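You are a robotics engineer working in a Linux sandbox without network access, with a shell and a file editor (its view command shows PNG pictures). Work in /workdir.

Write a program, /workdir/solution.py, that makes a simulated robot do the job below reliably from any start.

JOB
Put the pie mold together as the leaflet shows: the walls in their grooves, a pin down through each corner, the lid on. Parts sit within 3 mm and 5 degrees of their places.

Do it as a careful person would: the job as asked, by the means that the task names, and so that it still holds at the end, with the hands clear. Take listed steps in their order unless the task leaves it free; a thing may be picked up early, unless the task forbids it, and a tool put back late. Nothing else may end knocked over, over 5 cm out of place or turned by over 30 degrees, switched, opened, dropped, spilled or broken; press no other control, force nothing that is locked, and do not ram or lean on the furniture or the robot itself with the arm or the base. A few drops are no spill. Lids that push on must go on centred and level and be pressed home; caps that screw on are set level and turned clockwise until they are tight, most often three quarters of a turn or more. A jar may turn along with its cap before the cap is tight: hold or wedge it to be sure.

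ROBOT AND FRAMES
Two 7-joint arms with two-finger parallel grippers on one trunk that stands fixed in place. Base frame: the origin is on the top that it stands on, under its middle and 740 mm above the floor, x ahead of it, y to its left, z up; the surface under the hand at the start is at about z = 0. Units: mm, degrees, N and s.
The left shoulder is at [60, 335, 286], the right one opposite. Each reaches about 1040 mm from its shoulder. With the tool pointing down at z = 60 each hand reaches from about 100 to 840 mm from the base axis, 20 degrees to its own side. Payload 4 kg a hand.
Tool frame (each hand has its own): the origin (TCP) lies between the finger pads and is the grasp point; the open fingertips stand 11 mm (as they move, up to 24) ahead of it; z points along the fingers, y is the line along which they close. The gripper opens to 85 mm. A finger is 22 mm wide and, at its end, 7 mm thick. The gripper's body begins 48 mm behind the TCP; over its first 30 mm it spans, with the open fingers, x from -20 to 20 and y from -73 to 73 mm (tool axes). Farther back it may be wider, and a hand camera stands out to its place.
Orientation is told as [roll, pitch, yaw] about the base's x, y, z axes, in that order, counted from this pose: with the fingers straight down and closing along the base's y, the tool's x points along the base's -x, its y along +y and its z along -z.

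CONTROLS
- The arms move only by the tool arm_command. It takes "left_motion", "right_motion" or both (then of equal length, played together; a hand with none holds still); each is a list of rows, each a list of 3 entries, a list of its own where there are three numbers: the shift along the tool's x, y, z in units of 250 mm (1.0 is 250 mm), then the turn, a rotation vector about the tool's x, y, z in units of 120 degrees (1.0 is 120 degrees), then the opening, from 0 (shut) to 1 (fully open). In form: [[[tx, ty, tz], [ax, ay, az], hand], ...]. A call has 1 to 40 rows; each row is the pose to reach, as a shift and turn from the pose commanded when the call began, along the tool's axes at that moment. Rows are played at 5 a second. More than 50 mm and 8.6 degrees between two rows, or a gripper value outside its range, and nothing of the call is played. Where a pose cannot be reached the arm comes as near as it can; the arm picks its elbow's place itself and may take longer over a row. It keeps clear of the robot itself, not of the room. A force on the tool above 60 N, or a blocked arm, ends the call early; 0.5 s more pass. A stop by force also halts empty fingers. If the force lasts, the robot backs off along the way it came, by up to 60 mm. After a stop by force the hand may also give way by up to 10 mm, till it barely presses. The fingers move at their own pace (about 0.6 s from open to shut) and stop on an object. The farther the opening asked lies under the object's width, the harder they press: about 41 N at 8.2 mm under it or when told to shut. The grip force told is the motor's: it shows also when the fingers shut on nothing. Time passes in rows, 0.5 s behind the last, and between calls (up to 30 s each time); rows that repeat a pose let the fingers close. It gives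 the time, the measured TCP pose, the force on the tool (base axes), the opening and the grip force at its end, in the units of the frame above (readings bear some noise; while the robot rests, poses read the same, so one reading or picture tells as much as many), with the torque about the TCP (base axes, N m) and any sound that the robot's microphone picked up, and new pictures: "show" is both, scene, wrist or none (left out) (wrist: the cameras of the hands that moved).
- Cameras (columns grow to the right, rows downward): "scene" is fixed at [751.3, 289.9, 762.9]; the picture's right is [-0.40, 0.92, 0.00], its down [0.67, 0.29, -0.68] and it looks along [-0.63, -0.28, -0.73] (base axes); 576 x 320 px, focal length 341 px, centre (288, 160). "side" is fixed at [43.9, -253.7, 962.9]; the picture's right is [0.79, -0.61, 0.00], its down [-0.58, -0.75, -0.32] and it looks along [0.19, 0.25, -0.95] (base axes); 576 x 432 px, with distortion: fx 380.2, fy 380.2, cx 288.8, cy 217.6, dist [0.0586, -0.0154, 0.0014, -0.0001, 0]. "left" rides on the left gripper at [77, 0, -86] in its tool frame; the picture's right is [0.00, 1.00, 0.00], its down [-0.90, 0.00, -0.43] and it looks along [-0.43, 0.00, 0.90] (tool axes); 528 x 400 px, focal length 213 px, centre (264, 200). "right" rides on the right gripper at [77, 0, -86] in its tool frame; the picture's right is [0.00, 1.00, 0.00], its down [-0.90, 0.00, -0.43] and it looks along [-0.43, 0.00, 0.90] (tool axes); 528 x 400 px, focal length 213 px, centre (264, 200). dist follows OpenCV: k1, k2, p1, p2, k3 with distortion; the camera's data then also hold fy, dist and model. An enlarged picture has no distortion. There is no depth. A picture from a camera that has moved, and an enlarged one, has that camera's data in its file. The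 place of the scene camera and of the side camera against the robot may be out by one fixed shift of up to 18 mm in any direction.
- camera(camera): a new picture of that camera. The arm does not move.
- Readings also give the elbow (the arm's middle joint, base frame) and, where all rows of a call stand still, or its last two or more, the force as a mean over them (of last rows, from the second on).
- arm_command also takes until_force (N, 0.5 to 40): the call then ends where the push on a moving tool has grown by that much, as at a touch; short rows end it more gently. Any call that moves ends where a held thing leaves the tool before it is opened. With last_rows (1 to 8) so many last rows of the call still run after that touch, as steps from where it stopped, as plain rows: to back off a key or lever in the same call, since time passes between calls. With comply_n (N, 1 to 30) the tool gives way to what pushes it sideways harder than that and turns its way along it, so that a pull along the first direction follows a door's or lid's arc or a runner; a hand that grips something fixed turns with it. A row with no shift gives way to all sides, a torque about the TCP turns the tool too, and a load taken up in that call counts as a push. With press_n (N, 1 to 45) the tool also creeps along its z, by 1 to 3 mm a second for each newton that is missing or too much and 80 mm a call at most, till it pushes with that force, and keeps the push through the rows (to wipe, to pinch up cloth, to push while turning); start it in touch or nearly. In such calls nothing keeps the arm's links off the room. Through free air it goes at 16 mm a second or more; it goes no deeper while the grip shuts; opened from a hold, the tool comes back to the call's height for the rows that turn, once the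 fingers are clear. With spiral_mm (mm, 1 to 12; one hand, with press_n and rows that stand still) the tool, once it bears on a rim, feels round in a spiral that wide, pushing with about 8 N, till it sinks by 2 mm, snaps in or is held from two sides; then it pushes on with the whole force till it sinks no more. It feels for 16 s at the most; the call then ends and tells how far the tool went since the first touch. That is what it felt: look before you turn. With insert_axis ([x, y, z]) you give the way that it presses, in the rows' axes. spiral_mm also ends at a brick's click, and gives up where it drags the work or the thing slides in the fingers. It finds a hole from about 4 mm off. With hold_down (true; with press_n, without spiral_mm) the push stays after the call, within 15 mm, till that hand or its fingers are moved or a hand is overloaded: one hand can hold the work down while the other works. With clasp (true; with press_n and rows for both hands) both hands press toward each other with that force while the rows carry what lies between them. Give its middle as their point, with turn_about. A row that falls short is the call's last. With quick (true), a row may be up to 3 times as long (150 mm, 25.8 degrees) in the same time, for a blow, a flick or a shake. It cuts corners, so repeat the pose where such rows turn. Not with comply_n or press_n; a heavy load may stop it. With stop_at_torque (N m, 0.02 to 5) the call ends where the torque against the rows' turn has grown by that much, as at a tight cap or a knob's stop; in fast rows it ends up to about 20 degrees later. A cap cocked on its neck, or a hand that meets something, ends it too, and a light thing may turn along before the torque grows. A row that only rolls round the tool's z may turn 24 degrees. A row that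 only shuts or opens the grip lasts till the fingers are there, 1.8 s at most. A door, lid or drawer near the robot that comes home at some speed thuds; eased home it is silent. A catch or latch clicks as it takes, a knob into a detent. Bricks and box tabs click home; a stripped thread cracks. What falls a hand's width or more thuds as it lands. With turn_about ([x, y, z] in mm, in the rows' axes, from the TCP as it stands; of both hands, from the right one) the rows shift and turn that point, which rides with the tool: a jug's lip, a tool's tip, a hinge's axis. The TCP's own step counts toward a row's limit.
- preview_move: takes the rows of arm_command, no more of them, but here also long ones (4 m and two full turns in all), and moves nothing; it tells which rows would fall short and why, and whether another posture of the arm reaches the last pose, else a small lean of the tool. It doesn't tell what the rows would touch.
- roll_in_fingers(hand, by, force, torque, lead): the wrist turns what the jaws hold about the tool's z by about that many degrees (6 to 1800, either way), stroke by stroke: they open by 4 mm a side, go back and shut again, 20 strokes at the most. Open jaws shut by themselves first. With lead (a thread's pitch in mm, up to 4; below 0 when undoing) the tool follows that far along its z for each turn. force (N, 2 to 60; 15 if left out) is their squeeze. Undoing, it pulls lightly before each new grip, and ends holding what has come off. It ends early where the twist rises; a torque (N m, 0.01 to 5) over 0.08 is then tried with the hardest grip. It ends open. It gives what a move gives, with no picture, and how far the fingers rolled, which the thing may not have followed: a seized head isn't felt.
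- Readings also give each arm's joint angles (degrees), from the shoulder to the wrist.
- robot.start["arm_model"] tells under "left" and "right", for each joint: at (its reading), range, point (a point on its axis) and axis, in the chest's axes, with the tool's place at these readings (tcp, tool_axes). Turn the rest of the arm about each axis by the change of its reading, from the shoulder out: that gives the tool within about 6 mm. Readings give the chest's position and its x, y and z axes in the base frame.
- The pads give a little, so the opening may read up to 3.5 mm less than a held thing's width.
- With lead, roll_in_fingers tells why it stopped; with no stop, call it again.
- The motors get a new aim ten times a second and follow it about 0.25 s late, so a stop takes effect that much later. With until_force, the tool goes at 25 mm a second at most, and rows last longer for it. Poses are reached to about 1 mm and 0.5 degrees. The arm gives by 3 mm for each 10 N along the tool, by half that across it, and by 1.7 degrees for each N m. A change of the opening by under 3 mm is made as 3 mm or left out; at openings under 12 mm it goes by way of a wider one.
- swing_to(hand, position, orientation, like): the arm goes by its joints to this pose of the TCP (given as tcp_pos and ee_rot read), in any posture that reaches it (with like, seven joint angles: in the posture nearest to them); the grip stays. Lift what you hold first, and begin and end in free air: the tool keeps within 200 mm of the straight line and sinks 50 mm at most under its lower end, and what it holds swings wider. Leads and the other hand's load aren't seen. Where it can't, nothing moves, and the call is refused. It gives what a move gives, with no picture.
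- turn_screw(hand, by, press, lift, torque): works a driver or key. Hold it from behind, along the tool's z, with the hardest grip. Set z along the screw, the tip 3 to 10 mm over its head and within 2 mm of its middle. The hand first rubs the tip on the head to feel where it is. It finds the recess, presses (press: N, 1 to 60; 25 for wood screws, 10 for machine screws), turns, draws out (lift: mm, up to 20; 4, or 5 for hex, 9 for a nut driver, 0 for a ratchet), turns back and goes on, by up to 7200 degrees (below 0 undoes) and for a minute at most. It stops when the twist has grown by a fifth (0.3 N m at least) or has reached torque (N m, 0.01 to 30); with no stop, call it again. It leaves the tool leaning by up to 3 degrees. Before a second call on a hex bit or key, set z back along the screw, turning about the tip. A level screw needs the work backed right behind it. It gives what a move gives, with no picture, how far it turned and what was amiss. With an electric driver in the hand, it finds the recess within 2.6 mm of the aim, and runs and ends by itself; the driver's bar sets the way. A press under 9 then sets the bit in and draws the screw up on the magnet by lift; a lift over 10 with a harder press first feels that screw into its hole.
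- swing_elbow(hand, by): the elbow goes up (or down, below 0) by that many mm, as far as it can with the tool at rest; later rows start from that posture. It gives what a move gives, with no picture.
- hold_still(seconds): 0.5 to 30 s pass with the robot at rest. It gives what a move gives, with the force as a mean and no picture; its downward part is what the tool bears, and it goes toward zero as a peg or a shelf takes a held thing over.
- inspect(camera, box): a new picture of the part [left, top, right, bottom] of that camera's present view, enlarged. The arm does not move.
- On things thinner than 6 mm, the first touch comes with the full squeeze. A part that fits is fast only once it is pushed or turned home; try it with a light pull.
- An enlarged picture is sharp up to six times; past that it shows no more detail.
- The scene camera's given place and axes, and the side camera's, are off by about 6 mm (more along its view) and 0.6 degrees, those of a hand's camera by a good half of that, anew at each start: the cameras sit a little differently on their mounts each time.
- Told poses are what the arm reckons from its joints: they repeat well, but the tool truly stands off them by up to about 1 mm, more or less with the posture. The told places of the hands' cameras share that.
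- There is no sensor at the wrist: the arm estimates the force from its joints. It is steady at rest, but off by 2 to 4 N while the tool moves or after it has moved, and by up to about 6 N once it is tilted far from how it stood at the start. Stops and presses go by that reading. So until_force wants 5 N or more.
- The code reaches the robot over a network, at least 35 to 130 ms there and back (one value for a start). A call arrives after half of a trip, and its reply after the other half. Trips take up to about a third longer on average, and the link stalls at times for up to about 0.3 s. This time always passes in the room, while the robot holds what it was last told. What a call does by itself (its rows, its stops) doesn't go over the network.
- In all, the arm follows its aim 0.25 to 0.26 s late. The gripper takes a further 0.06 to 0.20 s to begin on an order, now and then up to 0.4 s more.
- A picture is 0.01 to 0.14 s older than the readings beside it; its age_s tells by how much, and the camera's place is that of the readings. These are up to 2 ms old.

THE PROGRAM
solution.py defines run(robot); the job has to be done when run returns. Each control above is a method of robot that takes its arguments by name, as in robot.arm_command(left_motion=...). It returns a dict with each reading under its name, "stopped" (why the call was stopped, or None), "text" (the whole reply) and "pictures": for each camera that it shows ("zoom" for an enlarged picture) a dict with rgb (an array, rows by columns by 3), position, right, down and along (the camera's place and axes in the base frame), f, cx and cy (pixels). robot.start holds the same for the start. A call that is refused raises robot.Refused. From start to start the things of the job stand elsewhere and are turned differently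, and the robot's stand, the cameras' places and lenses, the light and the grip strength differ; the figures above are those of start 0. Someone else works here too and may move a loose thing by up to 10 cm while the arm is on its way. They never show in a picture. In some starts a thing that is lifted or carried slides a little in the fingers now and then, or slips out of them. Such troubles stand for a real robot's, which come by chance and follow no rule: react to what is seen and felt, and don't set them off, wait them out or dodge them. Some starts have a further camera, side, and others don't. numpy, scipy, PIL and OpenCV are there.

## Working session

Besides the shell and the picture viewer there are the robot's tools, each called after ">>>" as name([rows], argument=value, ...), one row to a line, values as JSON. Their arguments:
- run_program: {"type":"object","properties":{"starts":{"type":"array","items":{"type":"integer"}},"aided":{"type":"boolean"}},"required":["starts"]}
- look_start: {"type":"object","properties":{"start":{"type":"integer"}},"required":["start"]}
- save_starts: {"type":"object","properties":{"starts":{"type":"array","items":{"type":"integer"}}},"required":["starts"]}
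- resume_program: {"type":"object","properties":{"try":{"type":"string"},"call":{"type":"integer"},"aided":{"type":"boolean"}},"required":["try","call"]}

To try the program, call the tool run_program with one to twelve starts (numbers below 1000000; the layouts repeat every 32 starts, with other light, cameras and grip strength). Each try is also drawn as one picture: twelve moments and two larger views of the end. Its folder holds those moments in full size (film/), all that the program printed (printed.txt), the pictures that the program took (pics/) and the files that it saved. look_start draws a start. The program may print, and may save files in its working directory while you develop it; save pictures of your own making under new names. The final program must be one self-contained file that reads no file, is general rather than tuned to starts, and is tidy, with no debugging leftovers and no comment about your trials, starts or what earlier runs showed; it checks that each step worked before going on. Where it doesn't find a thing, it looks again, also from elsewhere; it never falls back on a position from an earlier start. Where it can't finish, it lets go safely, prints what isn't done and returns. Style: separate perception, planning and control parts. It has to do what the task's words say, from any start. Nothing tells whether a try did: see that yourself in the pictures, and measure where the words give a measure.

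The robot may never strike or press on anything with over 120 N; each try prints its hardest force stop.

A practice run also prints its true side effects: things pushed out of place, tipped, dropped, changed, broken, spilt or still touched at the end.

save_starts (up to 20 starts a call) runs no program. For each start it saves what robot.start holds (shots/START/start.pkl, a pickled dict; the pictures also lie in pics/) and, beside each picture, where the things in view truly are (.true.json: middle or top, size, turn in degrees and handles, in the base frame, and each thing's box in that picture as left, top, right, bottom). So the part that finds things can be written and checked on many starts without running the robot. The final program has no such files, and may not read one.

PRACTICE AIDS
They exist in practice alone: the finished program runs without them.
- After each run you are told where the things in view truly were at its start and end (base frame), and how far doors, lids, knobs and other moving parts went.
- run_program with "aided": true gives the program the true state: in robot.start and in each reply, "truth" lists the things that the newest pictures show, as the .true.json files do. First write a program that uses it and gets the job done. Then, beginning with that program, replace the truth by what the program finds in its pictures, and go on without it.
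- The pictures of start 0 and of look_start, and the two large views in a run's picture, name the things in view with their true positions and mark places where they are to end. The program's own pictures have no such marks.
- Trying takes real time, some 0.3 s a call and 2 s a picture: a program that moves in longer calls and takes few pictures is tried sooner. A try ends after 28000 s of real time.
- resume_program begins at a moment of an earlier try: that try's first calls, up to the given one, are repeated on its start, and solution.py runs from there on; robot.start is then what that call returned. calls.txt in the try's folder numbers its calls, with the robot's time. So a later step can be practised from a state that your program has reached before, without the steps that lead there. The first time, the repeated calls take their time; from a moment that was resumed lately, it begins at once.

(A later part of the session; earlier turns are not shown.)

```bash
cd /workdir && cat src/30_vision.py src/40_search.py
```

```text
# ======================================================================================
# Perception: pictures, and fitting the shapes to their edges
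# ======================================================================================

DIRECTIONS = 12


def direction_bin(vectors, slack=0.0):
    return np.round(np.arctan2(vectors[..., 1], vectors[..., 0]) * (DIRECTIONS / np.pi) + slack).astype(int) % DIRECTIONS


class Shot:
    """One place of a camera, with the hand that blocks its view; all the pictures taken from there share it."""

    def __init__(self, place, hand=()):
        self.pose, self.hand = place, list(hand)


class View:
    """One picture with its edges."""

    def __init__(self, picture, shot):
        self.rgb, self.shot = picture["rgb"], shot
        self.focal, self.middle = picture["f"], np.array([picture["cx"], picture["cy"]]) - 0.5
        self.size = np.array(self.rgb.shape[1::-1])
        shade = cv2.GaussianBlur(np.log(self.rgb.astype(np.float32) + 14), (0, 0), 0.8)
        dx, dy = cv2.Scharr(shade, -1, 1, 0) / 32, cv2.Scharr(shade, -1, 0, 1) / 32
        # Edge energy with its direction as a doubled angle, so that the sign of the contrast drops out.
        energy = np.dstack([(dx * dx - dy * dy).mean(2), (2 * dx * dy).mean(2)])
        self.energy = cv2.GaussianBlur(energy, (0, 0), 0.5)
        self.grain = float(np.clip(np.percentile(np.linalg.norm(self.energy[::3, ::3], axis=2), 40) ** 0.5, 0.004, 0.016))

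    def edgels(self):
        """The pixels on edges, and the directions of these edges."""
        strength = np.sqrt(np.linalg.norm(self.energy, axis=2))
        angle = np.arctan2(self.energy[..., 1], self.energy[..., 0]) / 2
        normals = np.dstack([np.cos(angle), np.sin(angle)])
        pixels = np.dstack(np.meshgrid(*map(np.arange, self.size))).astype(np.float32)
        beside = np.maximum(*(cv2.remap(strength, pixels + side * normals, None, cv2.INTER_LINEAR) for side in (-1, 1)))
        ridge = (strength >= 0.97 * beside) & (strength > np.clip(6 * self.grain, 0.04, 0.06)) & self.contains(pixels)
        return pixels[ridge], normals[ridge][:, ::-1] * [-1, 1]

    def chamfer(self):
        """For each direction and pixel: how far away the nearest such edge is, in quarters of a pixel."""
        pixels, tangents = self.edgels
        maps = np.ones((DIRECTIONS, *self.size[::-1]), np.uint8)
        for slack in (-0.4, 0.4):
            maps[direction_bin(tangents, slack), pixels[:, 1].astype(int), pixels[:, 0].astype(int)] = 0
        return np.array([np.minimum(4 * cv2.distanceTransform(layer, cv2.DIST_L2, 3), 255) for layer in maps], np.uint8)

    def brass(self):
        """The pixels that are far yellower than the wood."""
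        shade = np.log(cv2.GaussianBlur(self.rgb.astype(np.float32), (0, 0), 0.8) + 14)
        yellow = (shade[..., 0] + shade[..., 1]) / 2 - shade[..., 2]
        mask = (yellow > max(np.percentile(yellow, 65), 0.25) + 0.33) & (shade[..., 0] - shade[..., 1] < 0.6 * yellow)
        return cv2.morphologyEx(mask.astype(np.uint8), cv2.MORPH_CLOSE, np.ones((3, 3))) > 0

    @staticmethod
    def told_pose(picture):
        axes = np.stack([picture["right"], picture["down"], picture["along"]], 1)
        return pose(picture["position"], Rotation.from_matrix(axes).as_matrix())

    @property
    def eye(self):
        return self.shot.pose[:3, 3]

    def project(self, points):
        """Pixels and depths of points in the base frame."""
        local = apply(inverse(self.shot.pose), points)
        depth = np.maximum(local[..., 2], 1e-3)
        return self.middle + self.focal * local[..., :2] / depth[..., None], depth

    def contains(self, pixels, margin=2):
        return ((pixels > margin) & (pixels < self.size - 1 - margin)).all(-1)

    def rays(self, pixels):
        local = np.concatenate([(np.asarray(pixels) - self.middle) / self.focal, np.ones(np.shape(pixels)[:-1] + (1,))], -1)
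        return local @ self.shot.pose[:3, :3].T

    def on_level(self, pixels, height):
        rays = self.rays(pixels)
        return self.eye + rays * ((height - self.eye[2]) / np.minimum(rays[..., 2:], -1e-3))

    def sees(self, points, others=()):
        """Which of the points are in the picture, and not behind the hand or the other bodies."""
        eye = self.eye
        pixels, depth = self.project(points)
        keep = self.contains(pixels) & (depth > 20)
        for other in [*others, *self.shot.hand]:
            if keep.any():
                lifted = points[keep] + 0.6 * unit(eye - points[keep])
                keep[keep] = ~other.hides(lifted, eye)
        return keep

    def may_see(self, body):
        pixel, depth = self.project(body.centre)
        return depth > 1 and self.contains(pixel, -1.5 * self.focal * body.shape.radius / depth)

    def outline(self, body, others=()):
        """The body's edges that show here: points, pixels, their normals, depths and weights."""
        points, along, contour = body.shape.outline(apply(inverse(body.pose), self.eye))
        points, along = apply(body.pose, points), along @ body.pose[:3, :3].T
        keep = self.sees(points, [other for other in others if other is not body])
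        points, along = points[keep], along[keep]
        pixels, depth = self.project(points)
        tangent = unit(self.project(points + 0.5 * along)[0] - pixels)
        return points, pixels, tangent[:, ::-1] * [-1, 1], depth, np.where(contour[keep], 1.0, 0.5)

    def edge_offsets(self, pixels, normals, spread):
        """For each pixel: where along its normal an edge lies, within about spread, and how surely."""
        steps = np.arange(-np.ceil(2.5 * spread.max()) - 1, np.ceil(2.5 * spread.max()) + 1.1, 0.67)
        line = (pixels[:, None] + steps[:, None] * normals[:, None]).astype(np.float32)
        tangent = (normals[:, None, ::-1] * [-1.5, 1.5]).astype(np.float32)
        energy = sum(cv2.remap(self.energy, line + side * tangent, None, cv2.INTER_LINEAR) for side in (-1, 0, 1)) / 3
        doubled = np.stack([normals[:, 0] ** 2 - normals[:, 1] ** 2, 2 * normals[:, 0] * normals[:, 1]], 1)
        aligned = (energy * doubled[:, None]).sum(2)
        strength = np.sqrt(np.maximum(3 * aligned - 2 * np.linalg.norm(energy, axis=2), 0))
        before, here, after = strength[:, :-2], strength[:, 1:-1], strength[:, 2:]
        peak = (here > before) & (here >= after)
        offsets = steps[1:-1] + 0.335 * (before - after) / np.minimum(before - 2 * here + after, -1e-9) * peak
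        weights = peak * here ** 3 / (here ** 3 + (2.5 * self.grain) ** 3) * np.exp(-0.5 * (offsets / spread[:, None]) ** 2)
        best = weights.argmax(1)
        rows = np.arange(len(best))
        share = weights ** 2
        return (share * offsets).sum(1) / (share.sum(1) + 1e-12), weights[rows, best]


class Body:
    """A shape at a pose."""

    def __init__(self, shape, place):
        self.shape, self.pose, self.match = shape, place, 0.0

    @property
    def centre(self):
        return apply(self.pose, self.shape.centre)

    def hides(self, points, eye):
        centre, rays = self.centre - eye, points - eye
        share = np.clip(rays @ centre / (rays * rays).sum(1), 0, 1)
        hidden = np.linalg.norm(share[:, None] * rays - centre, axis=1) < self.shape.radius
        if hidden.any():
            back = inverse(self.pose)
            hidden[hidden] = self.shape.hides(apply(back, points[hidden]), apply(back, eye))
        return hidden

    @property
    def cloud(self):
        return apply(self.pose, self.shape.cloud)

    @property
    def corners(self):
        return apply(self.pose, list(itertools.product(*self.shape.bounds.T)))

    @property
    def lean(self):
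        return angle_between(self.pose[:3, 2], Z)

    def clearance(self, points, enough=30.0):
        """How near the points come to the body (below 0 inside), up to enough."""
        points = apply(inverse(self.pose), points)
        points = points[((points > self.shape.bounds[0] - enough) & (points < self.shape.bounds[1] + enough)).all(1)]
        return min(self.shape.distance(points).min(), enough) if len(points) else enough


class Belief:
    """Where a body is thought to be, and by how much (mm, degrees) that may be off along a frame's axes."""

    def __init__(self, anchor, spreads, frame=None):
        frame = pose(anchor[:3, 3]) if frame is None else frame
        self.anchor, self.pivot = anchor, frame[:3, 3]
        self.scatter = np.kron(np.eye(2), frame[:3, :3]) * np.asarray(spreads, float)

    def stiffness(self, point):
        """The inverse covariance of twists about the point."""
        root = np.linalg.inv(carry_over(self.pivot, point) @ self.scatter)
        return root.T @ root


def edge_evidence(view, body, others, reach, pivot):
    """Normal equations for a twist of the body about the pivot, from the edges within about reach (mm) of its outline."""
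    points, pixels, normals, depth, weights = view.outline(body, others)
    if len(points) < 4:
        return np.zeros((6, 6)), np.zeros(6)
    scale = view.focal / depth
    spread = np.maximum(reach * scale, 0.9)
    offsets, sure = view.edge_offsets(pixels, normals, spread)
    slope = -(normals * (pixels - view.middle)).sum(1, keepdims=True) / view.focal
    push = scale[:, None] * np.hstack([normals, slope]) @ view.shot.pose[:3, :3].T
    jacobian = np.hstack([push, np.cross(points - pivot, push) * np.pi / 180])
    trust = weights * sure / (0.5 ** 2 + (0.35 * scale) ** 2 + (0.5 * spread) ** 2) / 4
    return (jacobian.T * trust) @ jacobian, jacobian.T @ (trust * offsets)


def adjust(bodies, views, belief, reaches, others=()):
    """Moves the bodies together until their outlines lie on the pictures' edges; the belief is about the first."""
    for reach in reaches:
        pivot = bodies[0].pose[:3, 3]
        matrix = belief.stiffness(pivot)
        vector = matrix @ twist_between(bodies[0].pose, belief.anchor)
        for view, body in itertools.product(views, bodies):
            if view.may_see(body):
                stiffness, pull = edge_evidence(view, body, others, reach, pivot)
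                matrix, vector = matrix + stiffness, vector + pull
        step = np.linalg.solve(matrix + 0.05 / (0.5 + reach) * np.eye(6), vector)
        for body in bodies:
            body.pose = twisted_about(body.pose, step, pivot)
# ======================================================================================
# Perception: searching the table for the parts
# ======================================================================================

def resting(shape, axes, floor):
    """The pose with these axes that has the shape's middle over the origin and its lowest point on floor."""
    middle = axes @ shape.centre
    return pose([-middle[0], -middle[1], floor - (shape.skeleton @ axes[2]).min()], axes)


def stances(shape):
    """The ways in which a part may stand or lie."""
    if shape is LEAFLET:
        return [pose(3 * Z, turn(X, -30))]
    if shape not in NAMES:
        return [np.eye(4)]
    leans = {LID: (0,), LONG_WALL: (0, 95, -90), SHORT_WALL: (0, 95, -80)}[shape]
    return [resting(shape, turn(X, lean), floor) for lean in leans for floor in (0, BOARD_TOP)]


def level_edges(shape, stance, count=64):
    """An even choice of the level edges that show from above."""
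    eyes = [apply(inverse(stance), [x, y, 450.0]) for x in (-150, 150) for y in (-150, 150)]
    points, along, _ = (np.concatenate(column) for column in zip(*map(shape.outline, eyes)))
    points, along = apply(stance, points), along @ stance[:3, :3].T
    level = np.flatnonzero((np.abs(along[:, 2]) < 0.3) & (points[:, 2] < 100))
    picked = level[np.linspace(0, len(level) - 1, count).astype(int)]
    return points[picked], along[picked]


def unexplained_edges(view, bodies):
    """The view's edge pixels, and their directions, that belong to none of the bodies."""
    taken = np.zeros(view.size[::-1], np.uint8)
    for body in filter(view.may_see, bodies):
        _, pixels, normals, depth, _ = view.outline(body, bodies)
        reach = normals[:, ::-1] * [-0.6, 0.6] * (body.shape.spacing * view.focal / depth)[:, None]
        cv2.polylines(taken, np.stack([pixels - reach, pixels + reach], 1).round().astype(np.int32), False, 1, 3)
    pixels, tangents = view.edgels
    keep = taken[pixels[:, 1].astype(int), pixels[:, 0].astype(int)] == 0
    return pixels[keep], tangents[keep]


class Relief:
    """Where the views agree that a level edge runs, cell by cell over a piece of the table."""

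    CELL, STOREY = 3.0, 6.0

    def __init__(self, views, region, known):
        self.low, self.known = np.asarray(region[0], float), known
        self.size = np.ceil((region[1] - self.low) / self.CELL).astype(int)
        self.shots = {}
        for view in views:
            self.shots.setdefault(view.shot, {})[view] = unexplained_edges(view, known)
        self.levels = {}

    def level(self, storey):
        if storey not in self.levels:
            height = storey * self.STOREY
            coarse = np.maximum(self.size // 6, 2)
            spots = np.dstack(np.meshgrid(*((np.arange(n) + 0.5) / n for n in coarse))) * self.size * self.CELL + self.low
            spots = np.insert(spots.reshape(-1, 2), 2, height, axis=1)
            large = [body for body in self.known if body.shape.bounds[1, 2] > 150]
            votes, voters = np.zeros((DIRECTIONS, *self.size[::-1]), np.float32), np.float32(1)
            for edges in self.shots.values():
                seen = np.any([view.sees(spots, large) for view in edges], 0).reshape(coarse[::-1])
                if seen.any():
                    seen = cv2.resize(seen.astype(np.float32), tuple(self.size))
                    votes += self._laid_out(edges, height) * seen
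                    voters = voters + seen
            self.levels[storey] = votes / voters
        return self.levels[storey]

    def _laid_out(self, edges, height):
        """The edges of one shot on a level, less what their clutter would match by chance."""
        layers = np.zeros((DIRECTIONS, *self.size[::-1]), np.float32)
        for view, (pixels, tangents) in edges.items():
            points = view.on_level(pixels, height)[:, :2]
            along = view.on_level(pixels + tangents, height)[:, :2] - points
            cells = np.round((points - self.low) / self.CELL).astype(int)
            inside = ((cells >= 0) & (cells < self.size)).all(1)
            for slack in (-0.3, 0.3):
                layers[direction_bin(along[inside], slack), cells[inside, 1], cells[inside, 0]] = 1
        for layer in layers:
            layer[:] = np.minimum(2.2 * cv2.GaussianBlur(layer, (0, 0), 1.0), 1)
            layer -= 0.7 * cv2.blur(layer, (13, 13))
        return layers

    def clutter(self, points):
        """The strongest edge on the table under any of the points."""
        cells = np.round((points[:, :2] - self.low) / self.CELL).astype(int)
        if (cells < 0).any() or (cells >= self.size).any():
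            return 1.0
        return self.level(1)[:, cells[:, 1], cells[:, 0]].max()

    def candidates(self, shape, stance, count):
        """The bodies, in a stance shifted and turned on the table, that fit the edges best."""
        points, along = level_edges(shape, stance)
        pad = int(np.abs(points[:, :2]).max() * 1.5 / self.CELL) + 1
        storeys = np.round(points[:, 2] / self.STOREY).astype(int)
        padded = {s: np.pad(self.level(s), ((0, 0), (pad, pad), (pad, pad))) for s in set(storeys)}
        yaws = np.arange(0, 180 if shape in (BASE, LID) else 360, np.clip(400 / shape.radius, 2, 7.5))
        fits = np.zeros((len(yaws), *self.size[::-1]), np.float32)
        for fit, yaw in zip(fits, yaws):
            axes = turn(Z, yaw)
            cells = np.round((points @ axes.T)[:, :2] / self.CELL).astype(int) + pad
            for storey, direction, (x, y) in zip(storeys, direction_bin(along @ axes.T), cells):
                fit += padded[storey][direction, y:y + self.size[1], x:x + self.size[0]]
        found = []
        for _ in range(count):
            index, y, x = np.unravel_index(fits.argmax(), fits.shape)
            found.append(Body(shape, pose([*(self.low + self.CELL * np.array([x, y])), 0], turn(Z, yaws[index])) @ stance))
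            near = int(0.4 * shape.radius / self.CELL)
            fits[(index + np.arange(-4, 5)) % len(yaws), max(y - near, 0):y + near, max(x - near, 0):x + near] = 0
        return found


def edge_match(views, bodies, tolerance, others=(), pivot=np.zeros(3), twists=np.zeros((1, 6)), count=80):
    """How well the bodies' outlines lie on edges, after each of the twists about the pivot."""
    axes = Rotation.from_rotvec(twists[:, 3:], degrees=True).as_matrix()
    found, total = np.zeros(len(twists)), len(bodies[0].shape.edges) / 8
    for view, body in itertools.product(views, bodies):
        points, _, normals, depth, weights = view.outline(body, others)
        if len(points) < 8:
            continue
        share = max(1.0, len(points) / count)
        picked = np.arange(0, len(points) - 0.5, share).astype(int)
        back = inverse(view.shot.pose)
        local = (points[picked] - pivot) @ (back[:3, :3] @ axes).transpose(0, 2, 1) + apply(back, pivot + twists[:, :3])[:, None]
        pixels = np.clip(np.round(view.middle + view.focal * local[..., :2] / local[..., 2:]), 0, view.size - 1).astype(int)
        away = view.chamfer[direction_bin(normals[picked, ::-1] * [1, -1]), pixels[..., 1], pixels[..., 0]] / 4
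        spread = np.maximum(tolerance * view.focal / depth[picked], 1.0)
        found += share * (1 / (1 + (away / spread) ** 2)) @ weights[picked]
        total += share * weights[picked].sum()
    return found / total


def shake_into_place(bodies, views, belief, tolerances, others=(), samples=200):
    """A random search that moves the bodies together and narrows down on the best match. Gives that match."""
    random = np.random.default_rng(0)
    cover, gone, pivot = belief.scatter @ belief.scatter.T, np.zeros(6), belief.pivot
    stiffness = belief.stiffness(pivot)
    for tolerance in tolerances:
        twists = random.multivariate_normal(np.zeros(6), cover, samples)
        twists[0] = 0
        match = edge_match(views, bodies, tolerance, others, pivot + gone[:3], twists)
        stray = (((gone + twists) @ stiffness) * (gone + twists)).sum(1)
        best = twists[np.argsort(0.002 * stray - match)[:samples // 10]]
        step = np.average(best, 0, weights=1 / (1 + np.arange(len(best))))
        for body in bodies:
            body.pose = twisted_about(body.pose, step, pivot + gone[:3])
        cover, gone = 0.3 * cover + 0.7 * np.cov(best.T) + 0.3 * np.outer(step, step), gone + step
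    return match.max()


def camera_error(views, tool):
    """How the camera truly sits against the place told for it, from views of the open fingers."""
    told, spreads = views[0].shot.pose, np.array([3, 3, 6, 0.35, 0.35, 0.35])
    fits = [Body(OPEN_FINGERS, shifted(tool, depth * told[:3, 2])) for depth in (-7, 0, 7)]
    for fingers in fits:
        shake_into_place([fingers], views, Belief(tool, spreads, told), np.geomspace(3, 0.4, 10), samples=400)
        adjust([fingers], views, Belief(tool, 3 * spreads, told), np.geomspace(0.6, 0.2, 8))
    best = max(fits, key=lambda fingers: edge_match(views, [fingers], 0.4)[0])
    return inverse(told) @ tool @ inverse(best.pose) @ told


def best_views(views, body, count, others=()):
    """The views that show the body largest, one from each shot."""
    def worth(view):
        points = apply(body.pose, body.shape.skeleton[::max(1, len(body.shape.skeleton) // 20)])
        return view.sees(points, others).mean() ** 2 * view.focal / np.linalg.norm(view.eye - body.centre)

    ranked = sorted(((worth(view), i) for i, view in enumerate(views) if view.may_see(body)), reverse=True)
    chosen = {}
    for value, index in ranked:
        if value > 0.15 * ranked[0][0]:
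            chosen.setdefault(views[index].shot, views[index])
    return list(chosen.values())[:count]


def overlap(first, second):
    """Whether two bodies claim the same room."""
    if np.linalg.norm(first.centre - second.centre) > first.shape.radius + second.shape.radius:
        return False
    inside = np.abs(apply(inverse(second.pose) @ first.pose, first.shape.skeleton) - second.shape.centre)
    return (inside < (second.shape.bounds[1] - second.shape.bounds[0]) / 2 + 2).all(1).mean() > 0.3


def plausible(body, known):
    """Whether the body rests on or near the table without cutting through it or the known bodies."""
    cloud = body.cloud
    cuts = [(other.shape.distance(apply(inverse(other.pose), cloud)) < min(-1.2, 2 - other.shape.spacing / 2)).mean()
            for other in known if other is not body and other.clearance(cloud) < 0]
    return -5 < cloud[:, 2].min() < 75 and sum(cuts) < 0.03 and not any(
        other.shape is LEAFLET and other.clearance(cloud) < 1 for other in known)


def flipped(body):
    """The poses in which a wall fills the same room the other way round."""
    return [Body(body.shape, twisted_about(body.pose, np.concatenate([np.zeros(3), 180 * axis]), body.centre)) for axis in body.pose[:3, :3].T]


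def rough_belief(body, wide=1.0):
    """How far a thing on the table may truly be from a rough pose."""
    across, spin = 3 * wide, 200 / body.shape.radius * wide
    if body.shape not in (*NAMES, LEAFLET):
        return Belief(level(body.pose), (across, across, 1.0, 0.25, 0.25, spin))
    if body.shape is PIN:
        lean = 1.5 if body.lean < 30 else 6.0
        return Belief(body.pose, (across, across, across, lean, lean, 6), pose(apply(body.pose, PIN_HEAD_MIDDLE * Z)))
    lean = {LEAFLET: 0.7, LID: 2.5}.get(body.shape, 6.0) * wide
    return Belief(body.pose, (across, across, across, lean, lean, spin), pose(body.centre))


def polish(body, views, others, belief=None, finest=1.0):
    """Fits a roughly placed body to the views and notes how well it matches."""
    belief = belief or rough_belief(body)
    views = best_views(views, body, 6, others) if len(views) > 4 else views
    shake_into_place([body], views, belief, np.geomspace(3.5, 1.3 * finest, 7), others)
    adjust([body], views, belief, finest * np.array([1.5, 1.2, 1, 1, 1]), others)
    body.match = edge_match(views, [body], 1.2 * finest, others)[0]
    return body


def right_way_round(body, views, others, finest=1.0):
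    """The best fit of a wall among the ways round that it may be."""
    rivals = [polish(rival, views, others, finest=finest) for rival in flipped(body)] if body.shape in WALLS else []
    return max([body, *rivals], key=lambda rival: rival.match)


def search(shape, views, region, known, count=1, hints=()):
    """Up to count bodies of this shape in the region, the likeliest first, leaving out the known ones."""
    if shape is PIN:
        return search_pins(views, region, known)[:count]
    relief = Relief(views, region, known)
    guesses = [body for stance in stances(shape) for body in relief.candidates(shape, stance, 12 if shape is LEAFLET else 2 + 2 * count)]
    guesses += [Body(shape, hint.pose) for hint in hints if hint.shape is shape]
    guesses = [body for body in guesses if not any(overlap(body, other) for other in known)]
    for body in guesses:
        body.match = shake_into_place([body], best_views(views, body, 4, known), rough_belief(body), (3, 2), known, 120)
    guesses = [polish(body, views, known) for body in sorted(guesses, key=lambda body: -body.match)[:1 + 4 * count]]
    guesses = [body for body in guesses if shape is LEAFLET or plausible(body, known)]
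    found = []
    while guesses and len(found) < count:
        found.append(right_way_round(max(guesses, key=lambda body: body.match), views, known))
        guesses = [body for body in guesses if not overlap(body, found[-1])]
    return found


def brass_heads(views, region, known):
    """The middles of the pins' heads that at least two shots agree on, with their votes."""
    screens = [body for body in known if body.shape.bounds[1, 2] > 150]
    points = []
    for view in views:
        _, _, stats, middles = cv2.connectedComponentsWithStats(view.brass.astype(np.uint8))
        for area, middle in zip(stats[1:, cv2.CC_STAT_AREA], middles[1:]):
            line = np.array([view.on_level(middle, height) for height in range(4, 120, 2)])
            size = area * (view.project(line[0])[1] / view.focal) ** 2
            if 50 < size < 1200 and view.sees(line[:1], screens)[0]:
                points.append(line)
    points = np.concatenate(points or [np.zeros((0, 3))])
    points = points[((points[:, :2] > region[0]) & (points[:, :2] < region[1])).all(1)]
    votes, voters = {}, {}
    for view in views:
        pixels, depth = view.project(points)
        seen = view.sees(points, screens)
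        x, y = np.clip(pixels.round(), 0, view.size - 1).astype(int).T
        inside = cv2.distanceTransform(view.brass.astype(np.uint8), cv2.DIST_L2, 3)[y, x] * depth / view.focal
        votes[view.shot] = np.maximum(votes.get(view.shot, 0), seen * np.sqrt(np.minimum(inside / 6, 1)))
        voters[view.shot] = np.maximum(voters.get(view.shot, 0), seen)
    support = sum(votes.values()) / (sum(voters.values()) + 1.0) * (sum(vote > 0 for vote in votes.values()) >= 2)
    heads = []
    while len(points) and support.max() > 0.35:
        best = support.argmax()
        near = np.linalg.norm(points - points[best], axis=1) < 28
        heads.append((points[near & (support > 0.9 * support[best])].mean(0), support[best]))
        support[near] = 0
    return heads


def search_pins(views, region, known):
    """All pins in the region, standing or lying, the likeliest first, leaving out the known ones."""
    pins = []
    for head, support in brass_heads(views, region, known):
        stands = [np.eye(3)] if head[2] > 40 else [turn(Z, yaw) @ turn(Y, 85) for yaw in range(0, 360, 10)]
        guesses = [Body(PIN, pose(head - PIN_HEAD_MIDDLE * axes[:, 2], axes)) for axes in stands]
        if not any(other.shape is PIN and other.clearance(head[None]) < 3 for other in known):
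            near = best_views(views, guesses[0], 6, known)
            pin = max(guesses, key=lambda guess: edge_match(near, [guess], 2.5, known)[0])
            polish(pin, views, [*known, Body(SOCKET, pin.pose)] if pin.lean < 30 else known, rough_belief(pin, 0.4))
            pin.match = support
            pins.append(pin)
    return pins
```

```bash
cd /workdir && cat src/45_table.py src/50_arm.py src/55_plan.py
```

```text
# ======================================================================================
# Perception: what is known of the things on the table
# ======================================================================================

TABLE_REGION = np.array([(20.0, -500), (880, 600)])
LEAST_MATCH = {LEAFLET: 0.4, BASE: 0.3, LID: 0.35, LONG_WALL: 0.33, SHORT_WALL: 0.33, PIN: 0.5}


class Table:
    """The mold's base, the parts that are in their places on it, the loose parts, and the obstacles."""

    def __init__(self, arm_roots):
        self.fixtures = [Body(ARM_FOOT, pose(root)) for root in arm_roots] + [Body(TRUNK, np.eye(4))]
        self.leaflet, self.base, self.relief = None, None, None
        self.sockets, self.loose, self.placed = [], [], {}

    @property
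    def mold(self):
        return [self.base, *self.placed.values()] if self.base else []

    @property
    def due(self):
        """The kind of part whose turn it is, or None once all are in place."""
        return next((place.shape for place in PLACES if place not in self.placed), None)

    def bodies(self, *left_out):
        stand = [self.leaflet, Body(EASEL, level(self.leaflet.pose))] if self.leaflet else []
        return [body for body in (*self.fixtures, *stand, *self.sockets, *self.mold, *self.loose) if body not in left_out]

    def obstacles(self, *left_out):
        """The bodies, and a screen behind the leaflet, where the table ends and furniture may stand."""
        return self.bodies(*left_out) + ([Body(BACKDROP, level(self.leaflet.pose))] if self.leaflet else [])

    def goal(self, place, spin=0.0):
        return self.base.pose @ place.pose @ pose(axes=turn(Z, spin))

    def nearest_goal(self, place, part):
        return min((self.goal(place, spin) for spin in place.turns), key=lambda goal: gap(goal, part.pose)[1])

    def open_places(self, shape):
        return [place for place in PLACES if place.shape is shape and place not in self.placed]

    def goals(self, shape):
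        return [self.goal(place, spin) for place in self.open_places(shape) for spin in place.turns]

    def missing(self, shape, held=()):
        return max(0, len(self.open_places(shape)) - sum(part.shape is shape for part in (*self.loose, *held)))

    def in_the_way(self):
        """The loose parts that lie where the mold is to grow."""
        return [part for part in self.loose if Body(MOLD_ROOM, self.base.pose).clearance(part.cloud) < 4]

    def is_free(self, part):
        """Whether the table is bare, as far as the last survey saw, where this part would be."""
        things = np.vstack([body.corners[:, :2] for body in self.bodies()]).astype(np.float32)
        hull = cv2.convexHull(things)
        if any(cv2.pointPolygonTest(hull, tuple(corner[:2]), False) < 0 for corner in part.corners):
            return False
        low, high = part.shape.bounds + [[-6], [6]]
        spread = np.stack(np.meshgrid(*(np.arange(a, b + 3, 4.0) for a, b in zip(low, high))), -1).reshape(-1, 3)
        return self.relief.clutter(apply(part.pose, spread)) < 0.2

    # ---------------------------------------------------------------------------- the mold

    def locate_mold(self, views, others=(), spread=1.0, finest=1.0):
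        """Fits the base with all that is on it. Gives how well they match."""
        others = [*self.bodies(), *others]
        for place, part in self.placed.items():
            part.pose = self.nearest_goal(place, part)
        belief = rough_belief(self.base, spread)
        shake_into_place(self.mold, views, belief, np.geomspace(3.5 * spread, 1.2 * finest, 7), others)
        adjust(self.mold, views, belief, finest * np.array([1.5, 1.2, 1]), others)
        adjust([self.base], views, Belief(self.base.pose, (0.5, 0.5, 0.5, 0.1, 0.1, 0.3)), [finest] * 3, others)
        for part in self.placed.values():
            play = Belief(part.pose, (0.7, 0.7, 0.4, 0.7, 0.4, 0.4), part.pose)
            adjust([part], views, play, finest * np.array([1.5, 1.2, 1, 1, 1]), others)
        return edge_match(views, self.mold, 1.2 * finest, others)[0]

    def search_mold(self, views):
        """Looks all over the table for the base with what is on it."""
        shape = assembly(self.placed) if self.placed else BASE
        found = search(shape, views, TABLE_REGION, self.bodies(*self.mold), hints=self.mold and [Body(shape, self.base.pose)])
        log("  search mold", [(body.match, body.centre) for body in found])  # DEV
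        if found and found[0].match > LEAST_MATCH[BASE]:
            for part in self.placed.values():
                part.pose = found[0].pose @ inverse(self.base.pose) @ part.pose
            self.base = Body(BASE, found[0].pose)

    def misfits(self, views):
        """For each filled place: how far (mm) the part is beside it and above it, and how well it matches.

        Each shot is first brought into line with the mold, so that the arm's own errors drop out.
        """
        shots = {}
        for view in views:
            shots.setdefault(view.shot, []).append(view)
        for shot, own in shots.items():
            before = self.base.pose
            self.locate_mold(own, spread=0.6, finest=0.7)
            for earlier in itertools.takewhile(lambda other: other is not shot, shots):
                earlier.pose = self.base.pose @ inverse(before) @ earlier.pose
        found = {}
        for place, part in self.placed.items():
            goal = Body(part.shape, self.nearest_goal(place, part))
            polish(part, views, self.bodies(), Belief(goal.pose, (1.5, 1.5, 2.5, 2, 2, 1), pose(goal.centre)), 0.7)
            rises = [part.centre - goal.centre] if part.shape is PIN else part.corners - goal.corners
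            found[place] = np.linalg.norm((part.centre - goal.centre)[:2]), np.max(rises, 0)[2], part.match
            log("  misfit", descr(part), np.round(found[place], 1))  # DEV
        return found

    # ---------------------------------------------------------------------------- the loose parts

    def find_leaflet(self, views):
        found = search(LEAFLET, views, TABLE_REGION, self.bodies())
        self.leaflet = found[0] if found and found[0].match > LEAST_MATCH[LEAFLET] else None

    def take_stock(self, views, held):
        """Finds the loose parts anew in views of the whole table."""
        hints, self.loose = self.loose, []
        for shape in (LID, PIN, LONG_WALL, SHORT_WALL):
            if self.missing(shape, held):
                found = search(shape, views, TABLE_REGION, self.bodies(), self.missing(shape, held), hints)
                log("  find", [descr(body) for body in found])  # DEV
                self.loose += [body for body in found if body.match > LEAST_MATCH[shape]]
            if shape is PIN and not self.sockets:
                self.sockets = [Body(SOCKET, pin.pose) for pin in self.loose if pin.shape is PIN and pin.lean < 30]
        self.relief = Relief(views, TABLE_REGION, self.bodies())

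    def refresh(self, part, views, finest=0.7):
        """Fits a loose part to close views. Tells whether it is still there."""
        others = self.bodies(part)
        if part.shape is PIN:
            found = search_pins(views, part.centre[:2] + [[-45], [45]], others)
            best = min(found, key=lambda pin: np.linalg.norm(pin.centre - part.centre), default=Body(PIN, part.pose))
        else:
            best = right_way_round(polish(Body(part.shape, part.pose), views, others, finest=finest), views, others, finest)
        log("  refresh", descr(best))  # DEV
        snap("refresh", views, [best], others)  # DEV
        if best.match > LEAST_MATCH[part.shape]:
            part.pose, part.match = best.pose, best.match
        return best.match > LEAST_MATCH[part.shape]
# ======================================================================================
# Planning: the arms' kinematics
# ======================================================================================

class Chain:
    """One arm's joints."""

    def __init__(self, model, chest):
        self.at, self.limits = np.array(model["at"]), np.array(model["range"])
        self.points = apply(chest, model["point"])
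        self.axes = unit(np.array(model["axis"]) @ chest[:3, :3].T)
        self.tool = chest @ pose(model["tcp"], Rotation.from_matrix(np.array(model["tool_axes"]).T).as_matrix())
        self.root = self.points[0] * [1, 1, 0]

    def forward(self, joints):
        """For rows of joint angles: the tool's place and axes, and each joint's point and axis."""
        axes, shift = np.tile(np.eye(3), (len(joints), 1, 1)), np.zeros((len(joints), 3))
        points, directions = [], []
        for point, axis, angle in zip(self.points, self.axes, np.radians(joints - self.at).T):
            points.append(axes @ point + shift)
            directions.append(axes @ axis)
            cross = cross_matrix(axis)
            axes = axes @ (np.eye(3) + np.sin(angle)[:, None, None] * cross + (1 - np.cos(angle))[:, None, None] * (cross @ cross))
            shift = points[-1] - axes @ point
        return axes @ self.tool[:3, 3] + shift, axes @ self.tool[:3, :3], np.stack(points, 1), np.stack(directions, 1)

    def solve(self, targets, joints, rounds=25):
        """Joint angles that reach each target from a first guess each, and whether they do."""
        targets, joints = np.asarray(targets), np.array(joints, float)
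        for _ in range(rounds):
            place, axes, points, directions = self.forward(joints)
            spin = Rotation.from_matrix(targets[:, :3, :3] @ axes.transpose(0, 2, 1)).as_rotvec()
            error = np.hstack([(targets[:, :3, 3] - place) / 300, spin])
            jacobian = np.concatenate([np.cross(directions, place[:, None] - points) / 300, directions], 2)
            square = jacobian.transpose(0, 2, 1) @ jacobian + 0.002 * np.eye(6)
            step = np.degrees(jacobian @ np.linalg.solve(square, error[..., None]))[..., 0]
            joints += step / np.maximum(1, np.abs(step).max(1, keepdims=True) / 30)
        return joints, np.abs(error).max(1) < 0.003

    def strain(self, joints):
        """How awkward postures are; infinite outside the joints' ranges."""
        margin = np.minimum(joints - self.limits[:, 0], self.limits[:, 1] - joints)
        cost = (np.maximum(0, 1 - margin / [30, 20, 30, 12, 30, 15, 50]) ** 2).sum(-1) * 3
        cost += (joints[..., 0] / 150) ** 2 + (joints[..., 2] / 90) ** 2 + (joints[..., 4] / 120) ** 2
        cost += np.maximum(0, 1 - np.abs(joints[..., 5]) / 25) + np.maximum(0, 1 - joints[..., 3] / 40)
        return np.where(margin.min(-1) > 2, cost, np.inf)

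    def postures(self, targets, swivels=(0,)):
        """For each target the easiest posture, with the elbow swung out by one of swivels, and its strain."""
        targets = np.asarray(targets)
        wrists = targets[:, :3, 3] - WRIST_BACK * targets[:, :3, 2] - self.root
        bearing = np.degrees(np.arctan2(wrists[:, 1], wrists[:, 0])) * self.axes[0, 2]
        seeds = np.array([[[b - 0.8 * swivel, 25, swivel, 90, 0, 65, 0] for swivel in swivels] for b in bearing]).reshape(-1, 7)
        targets = np.repeat(targets, len(swivels), 0)
        axes = self.forward(seeds)[1]
        roll = np.einsum("ni,nij->nj", targets[:, :3, 0], axes)
        seeds[:, 6] = np.degrees(np.arctan2(roll[:, 1], roll[:, 0])) * np.sign(self.axes[6] @ self.tool[:3, 2])
        joints, reached = self.solve(targets, seeds)
        joints = (joints + 180) % 360 - 180
        strain = np.where(reached, self.strain(joints), np.inf).reshape(-1, len(swivels))
        return joints.reshape(-1, len(swivels), 7)[np.arange(len(strain)), strain.argmin(1)], strain.min(1)

    def poses(self, joints):
        return [pose(place, axes) for place, axes in zip(*self.forward(np.atleast_2d(joints))[:2])]
# ======================================================================================
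# Planning: grasps, viewpoints and routes
# ======================================================================================

CRUISE = 108.0


def tool_down(position=(0, 0, 0), yaw=0.0, pitch=0.0):
    return pose(position, turn(Z, yaw) @ turn(Y, pitch) @ TOOL_DOWN)


def straight(start, goal, step=45.0, spin_step=8.0):
    """Poses from start (left out) to goal, close enough together for rows."""
    twist = twist_between(start, goal)
    count = int(max(1, np.ceil(np.linalg.norm(twist[:3]) / step), np.ceil(np.linalg.norm(twist[3:]) / spin_step)))
    return [twisted(start, twist * (i + 1) / count) for i in range(count)]


class Room:
    """The things that a hand and its load have to keep clear of."""

    def __init__(self, bodies):
        self.points = np.vstack([body.cloud for body in bodies])

    def clearance(self, tools, opening, load=None):
        """The least clearance over the tool's poses; load is a body in the tool's frame."""
        riders = [Body(hand_shape(round(opening)), np.eye(4))] + ([load] if load else [])
        return min(Body(rider.shape, tool @ rider.pose).clearance(self.points) for tool in tools for rider in riders)


def lowest(tool, opening, load=None):
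    """The height of the lowest point of a hand and its load."""
    riders = [Body(hand_shape(round(opening)), np.eye(4))] + ([load] if load else [])
    return min(apply(tool @ rider.pose, rider.shape.skeleton)[:, 2].min() for rider in riders)


def crowding(clearance):
    """What it costs to come this near to something."""
    return np.inf if clearance < 1.5 else 40 / clearance ** 1.3


class Grasp:
    """Where the tool stands in a part's frame, how wide the part is there, and how far the fingers open."""

    def __init__(self, pads, approach, closing, depth, width, opening, cost=0.0):
        """pads is the point between the pads, depth how far the fingertips reach past it."""
        axes = np.stack([np.cross(closing, approach), closing, approach], 1)
        self.tool = pose(pads + (depth - fingertip(width)) * approach, axes)
        self.width, self.opening, self.cost = width, opening, cost
        self.release, self.flat = min(width + 16, FULL_OPENING), abs(approach[2]) < 0.1


def top_grasps(shape, offsets, pitches):
    """Grasps of a wall by its upper edge."""
    return [Grasp(np.array([offset, 0, WALL_HEIGHT - 11]), turn(Y, pitch) @ -Z, side * Y, 11, WALL_THICKNESS, opening,
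                  abs(offset) / 25 + abs(pitch) / 20 + (34 - opening) / 30)
            for offset in offsets for pitch in pitches for side in (1, -1) for opening in (34, 22)]


def flat_grasps(wall):
    """Grasps of a lying wall by two opposite edges that leave its upper edge free for the other hand."""
    approach = -np.sign(wall.pose[2, 1]) * Y
    if wall.shape is SHORT_WALL:
        return [Grasp(height * Z, approach, side * X, 7, 2 * SHORT_WALL.half_plate, FULL_OPENING, abs(height - 26) / 20)
                for height in (26, 18) for side in (1, -1)]
    return [Grasp(np.array([offset, 0, WALL_HEIGHT / 2]), approach, side * Z, 7, WALL_HEIGHT, 79, abs(offset) / 25)
            for offset in (-42, -30, 30, 42) for side in (1, -1)]


def grasps(part):
    """The ways to take a part as it stands or lies."""
    if part.shape in WALLS and part.lean > 45:
        return flat_grasps(part)
    if part.shape is LONG_WALL:
        return top_grasps(LONG_WALL, (0, -25, 25), (0, -20, 20))
    if part.shape is SHORT_WALL:
        return top_grasps(SHORT_WALL, (0,), (0, -12, 12, -24, 24))
    if part.shape is LID:
        return [Grasp((LID_HEIGHT - 8) * Z, -Z, turn(Z, yaw) @ Y, 10, KNOB_WIDTH, 50, 0.3 * (yaw % 90 != 0)) for yaw in range(0, 360, 45)]
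    if part.lean < 30:
        return [Grasp((PIN_LENGTH - 7) * Z, -Z, turn(Z, yaw) @ Y, 7, PIN_HEAD_WIDTH, 38) for yaw in range(0, 360, 30)]
    across = unit(np.cross(part.pose[2, :3], Z))
    return [Grasp(PIN_HEAD_MIDDLE * Z, turn(across, -pitch) @ -Z, side * across, 3, PIN_HEAD_WIDTH, 34, abs(pitch - 50) / 20)
            for pitch in (40, 50, 60) for side in (1, -1)]


def reaching_costs(arm, tools):
    """The strain of taking each pose and one above it, and the postures for the poses."""
    joints, strain = arm.chain.postures([*tools, *(shifted(tool, 90 * Z) for tool in tools)])
    return strain.reshape(2, -1).max(0), joints[:len(tools)]


def picking_cost(tool, grasp, room):
    way = [backed_off(tool, distance) for distance in (0, 20, 45, 90)]
    return grasp.cost + crowding(min(room.clearance(way, grasp.opening), room.clearance(way[:1], grasp.width) + 1))


def placing_cost(tool, grasp, room):
    return crowding(room.clearance([tool, shifted(tool, 25 * Z), shifted(tool, 90 * Z)], grasp.release))


def cheapest(options, dear_cost):
    """The least of options (cost, ...) once dear_cost, which is never below 0, is added; None if all are barred."""
    best, least = None, np.inf
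    for cost, *option in sorted(options, key=lambda option: option[0]):
        if cost >= least:
            break
        total = cost + dear_cost(*option)
        if total < least:
            best, least = option, total
    return None if best is None else (least, *best)


def plan_transfer(part, goals, arms, room):
    """(cost, arm, grasp) for taking the part to one of the goals, or None."""
    ways, options = grasps(part), []
    picks = [picking_cost(part.pose @ grasp.tool, grasp, room) for grasp in ways]
    pairs = [(i, goal) for i in range(len(ways)) if np.isfinite(picks[i]) for goal in goals]
    for arm in arms if pairs else ():
        at_pick, pick_joints = reaching_costs(arm, [part.pose @ grasp.tool for grasp in ways])
        at_goal, goal_joints = reaching_costs(arm, [goal @ ways[i].tool for i, goal in pairs])
        for (i, goal), strain, joints in zip(pairs, at_goal, goal_joints):
            effort = np.abs(joints - pick_joints[i]).max() / 200 + 0.7 * arm.parked
            options.append((picks[i] + at_pick[i] + strain + effort, arm, ways[i], goal))
    best = cheapest(options, lambda arm, grasp, goal: placing_cost(goal @ grasp.tool, grasp, room))
    return best and best[:3]


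def plan_delivery(arm, goals, room):
    """The index of the goal that the arm best brings its load to, or None."""
    tools = [goal @ inverse(arm.load.pose) for goal in goals]
    strains, joints = reaching_costs(arm, tools)
    options = [(strain + np.abs(posture - arm.joints).max() / 200, index) for index, (strain, posture) in enumerate(zip(strains, joints))]
    best = cheapest(options, lambda index: placing_cost(tools[index], arm.grasp, room))


def plan_meeting(shape, giver, hold, taker, goals, room):
    """(cost, the wall's pose, the taker's grasp) for passing on a wall that is held flat, or None."""
    offset = 0 if shape is SHORT_WALL else hold.tool[0, 3] - 52 * np.sign(hold.tool[0, 3])
    meetings, options = [], []
    for x, bearing in itertools.product((270, 340), (-25, 0, 25)):
        away = turn(Z, bearing) @ (-giver.side * Y)
        up, facing = unit(away + Z), unit(away - Z) * hold.tool[1, 2]
        meetings.append(pose((x, 0, 190), np.stack([np.cross(facing, up), facing, up], 1)))
    giving = reaching_costs(giver, [meeting @ hold.tool for meeting in meetings])[0]
    giving_hand = Room([Body(hand_shape(round(FULL_OPENING)), hold.tool)])
    for take in top_grasps(shape, (offset,), (0,)):
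        onward = min(reaching_costs(taker, [goal @ take.tool for goal in goals])[0].min(), 5.0)
        cost = take.cost + crowding(giving_hand.clearance([take.tool], take.opening)) + onward
        taking = reaching_costs(taker, [backed_off(meeting @ take.tool, 40) for meeting in meetings])[0]
        options += [(cost + strain, meeting, take) for strain, meeting in zip(giving + taking, meetings)]

    def crowded(meeting, take):
        return crowding(room.clearance([backed_off(meeting @ grasp.tool, back) for grasp in (hold, take) for back in (0, 90)], 60) - 10)

    return cheapest(options, crowded)


def plan_pick(part, goals, arms, room):
    """(cost, arm, grasp) for the start of a part's way to one of the goals, or None."""
    if not grasps(part)[0].flat:
        direct = plan_transfer(part, goals, arms, room) if goals else None
        lift = plan_transfer(part, [shifted(part.pose, 60 * Z)], arms, room)
        return min(filter(None, [direct, lift and (lift[0] + 15, *lift[1:])]), key=lambda plan: plan[0], default=None)
    options = []
    for (giver, taker), hold in itertools.product(itertools.permutations(arms), grasps(part)):
        tool = part.pose @ hold.tool
        options.append((reaching_costs(giver, [tool])[0][0] + picking_cost(tool, hold, room) + 0.3 * giver.parked, giver, hold, taker))
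    best = cheapest(options, lambda giver, hold, taker: (plan_meeting(part.shape, giver, hold, taker, goals or [part.pose], room) or [np.inf])[0])
    return best and best[:3]


def plan_rest(arm, arms, table):
    """A pose for the load on a bare spot of the table, from where it can go on to its place; or None."""
    shape, room = arm.load.shape, Room(table.obstacles())
    as_held = TOOL_DOWN @ inverse(arm.grasp.tool)[:3, :3]
    stance = resting(shape, as_held if arm.grasp.flat else np.eye(3), 0)
    mold = Body(MOLD_ROOM, table.base.pose)
    spots = [Body(shape, pose((x, y, 0), turn(Z, yaw)) @ stance)
             for x in range(130, 560, 20) for y in range(-330, 450, 20) for yaw in range(0, 180, 45)]
    spots = [spot for spot in spots if table.is_free(spot) and mold.clearance(spot.cloud, 50) > 30]
    spots += [Body(shape, twisted_about(spot.pose, np.array([0, 0, 0, 0, 0, 180]), spot.centre)) for spot in spots]
    tools = [spot.pose @ inverse(arm.load.pose) for spot in spots]
    strains = reaching_costs(arm, tools)[0] if spots else []
    options = sorted(((strain + np.linalg.norm(spot.centre - mold.centre) / 100, spot, tool)
                      for strain, spot, tool in zip(strains, spots, tools)), key=lambda option: option[0])

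    def onward(spot, tool):
        cost = crowding(spot.clearance(room.points) - 10) + placing_cost(tool, arm.grasp, room)
        if np.isfinite(cost) and not arm.grasp.flat:
            cost += min((plan_transfer(spot, table.goals(shape), arms, room) or [30])[0], 30) / 2
        return cost

    best = cheapest(options[:300], onward)
    return best and best[1].pose


def plan_viewpoint(arm, eyes, points, room):
    """A tool pose that has the camera at one of the eyes (the earlier the better), seeing the points; or None."""
    turns = [tool_down(yaw=yaw, pitch=pitch) for yaw in range(0, 360, 30) for pitch in (-15, 0, 15)]
    tools = [shifted(tool, eye - (tool @ arm.camera)[:3, 3]) for eye in eyes for tool in turns]
    joints, strains = arm.chain.postures(tools)
    options = []
    for index, (tool, posture, strain) in enumerate(zip(tools, joints, strains)):
        pixels = arm.pixels(tool, points)[0] / arm.frame
        seen = ((pixels > 0.02) & (pixels < [0.98, 0.57])).all(1).mean()
        effort = 0 if arm.parked else np.abs(posture - arm.joints).max() / 100
        options.append((strain + effort + 8 * (1 - seen) + 0.6 * (index // len(turns)), tool))
    best = cheapest(options, lambda tool: crowding(room.clearance([tool], FULL_OPENING) - 15))


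def lean_and_yaw(tool):
    """A tool's orientation as the shortest lean from straight down (a rotation vector) and a yaw."""
    lean = unit(np.cross(-Z, tool[:3, 2])) * angle_between(-Z, tool[:3, 2])
    upright = Rotation.from_rotvec(-lean, degrees=True).as_matrix() @ tool[:3, :3] @ TOOL_DOWN
    return lean, heading(upright[:, 0])


def cruise(start, goal, stops, extra_turn, floor, opening, load):
    """A path over the stops (x, y) with everything above floor: up, across while turning, and down."""
    (lean_a, yaw_a), (lean_b, yaw_b) = lean_and_yaw(start), lean_and_yaw(goal)
    spin = (yaw_b - yaw_a + 180) % 360 - 180
    spin -= extra_turn * 360 * np.sign(spin)
    corners = np.array([start[:2, 3], *stops, goal[:2, 3]])
    covered = np.concatenate([[0], np.cumsum(np.linalg.norm(np.diff(corners, axis=0), axis=1) + 1e-6)])
    count = int(max(covered[-1] / 40, abs(start[2, 3] - goal[2, 3]) / 40, (abs(spin) + np.linalg.norm(lean_b - lean_a)) / 7.5)) + 1
    path = [start]
    for share in np.linspace(0, 1, count + 1):
        axes = Rotation.from_rotvec(lean_a + share * (lean_b - lean_a), degrees=True).as_matrix() @ turn(Z, yaw_a + share * spin) @ TOOL_DOWN
        place = [np.interp(share * covered[-1], covered, column) for column in corners.T]
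        tool = pose([*place, start[2, 3] + share * (goal[2, 3] - start[2, 3])], axes)
        tool = shifted(tool, max(0, floor - lowest(tool, opening, load)) * Z)
        path += straight(path[-1], tool) if sum(gap(path[-1], tool)) > 0.5 else []
    return path[1:] + straight(path[-1], goal)


def plan_routes(arm, goal, room):
    """Paths from where the arm is to the goal that are clear and keep its joints easy, the best first."""
    middle = (arm.aim[:2, 3] + goal[:2, 3]) / 2
    detours = [[], [middle + 90 * unit(middle - arm.chain.root[:2])], [(290, 0)], [(360, 120 * arm.side)]]
    for limit, floor, stops, extra_turn in itertools.product((5, 15), (CRUISE, 190, 290), detours, (0, 1)):
        path = cruise(arm.aim, goal, stops, extra_turn, floor, arm.opening, arm.load)
        joints, strains = arm.chain.postures([arm.aim, *path])
        smooth = np.abs(np.diff(np.vstack([arm.joints, joints])[:, 6])).max() < 100
        if smooth and strains[1:].max() < max(limit, strains[0], strains[-1]) + 0.5 and np.isfinite(strains[1:]).all():
            high = [tool for tool in path if lowest(tool, arm.opening, arm.load) > CRUISE - 1]
            needed = min(15, *(room.clearance([tool], arm.opening, arm.load) - 1 for tool in high[:1] + high[-1:])) if high else 0
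            if not high or room.clearance(high, arm.opening, arm.load) >= needed:
                yield path
```

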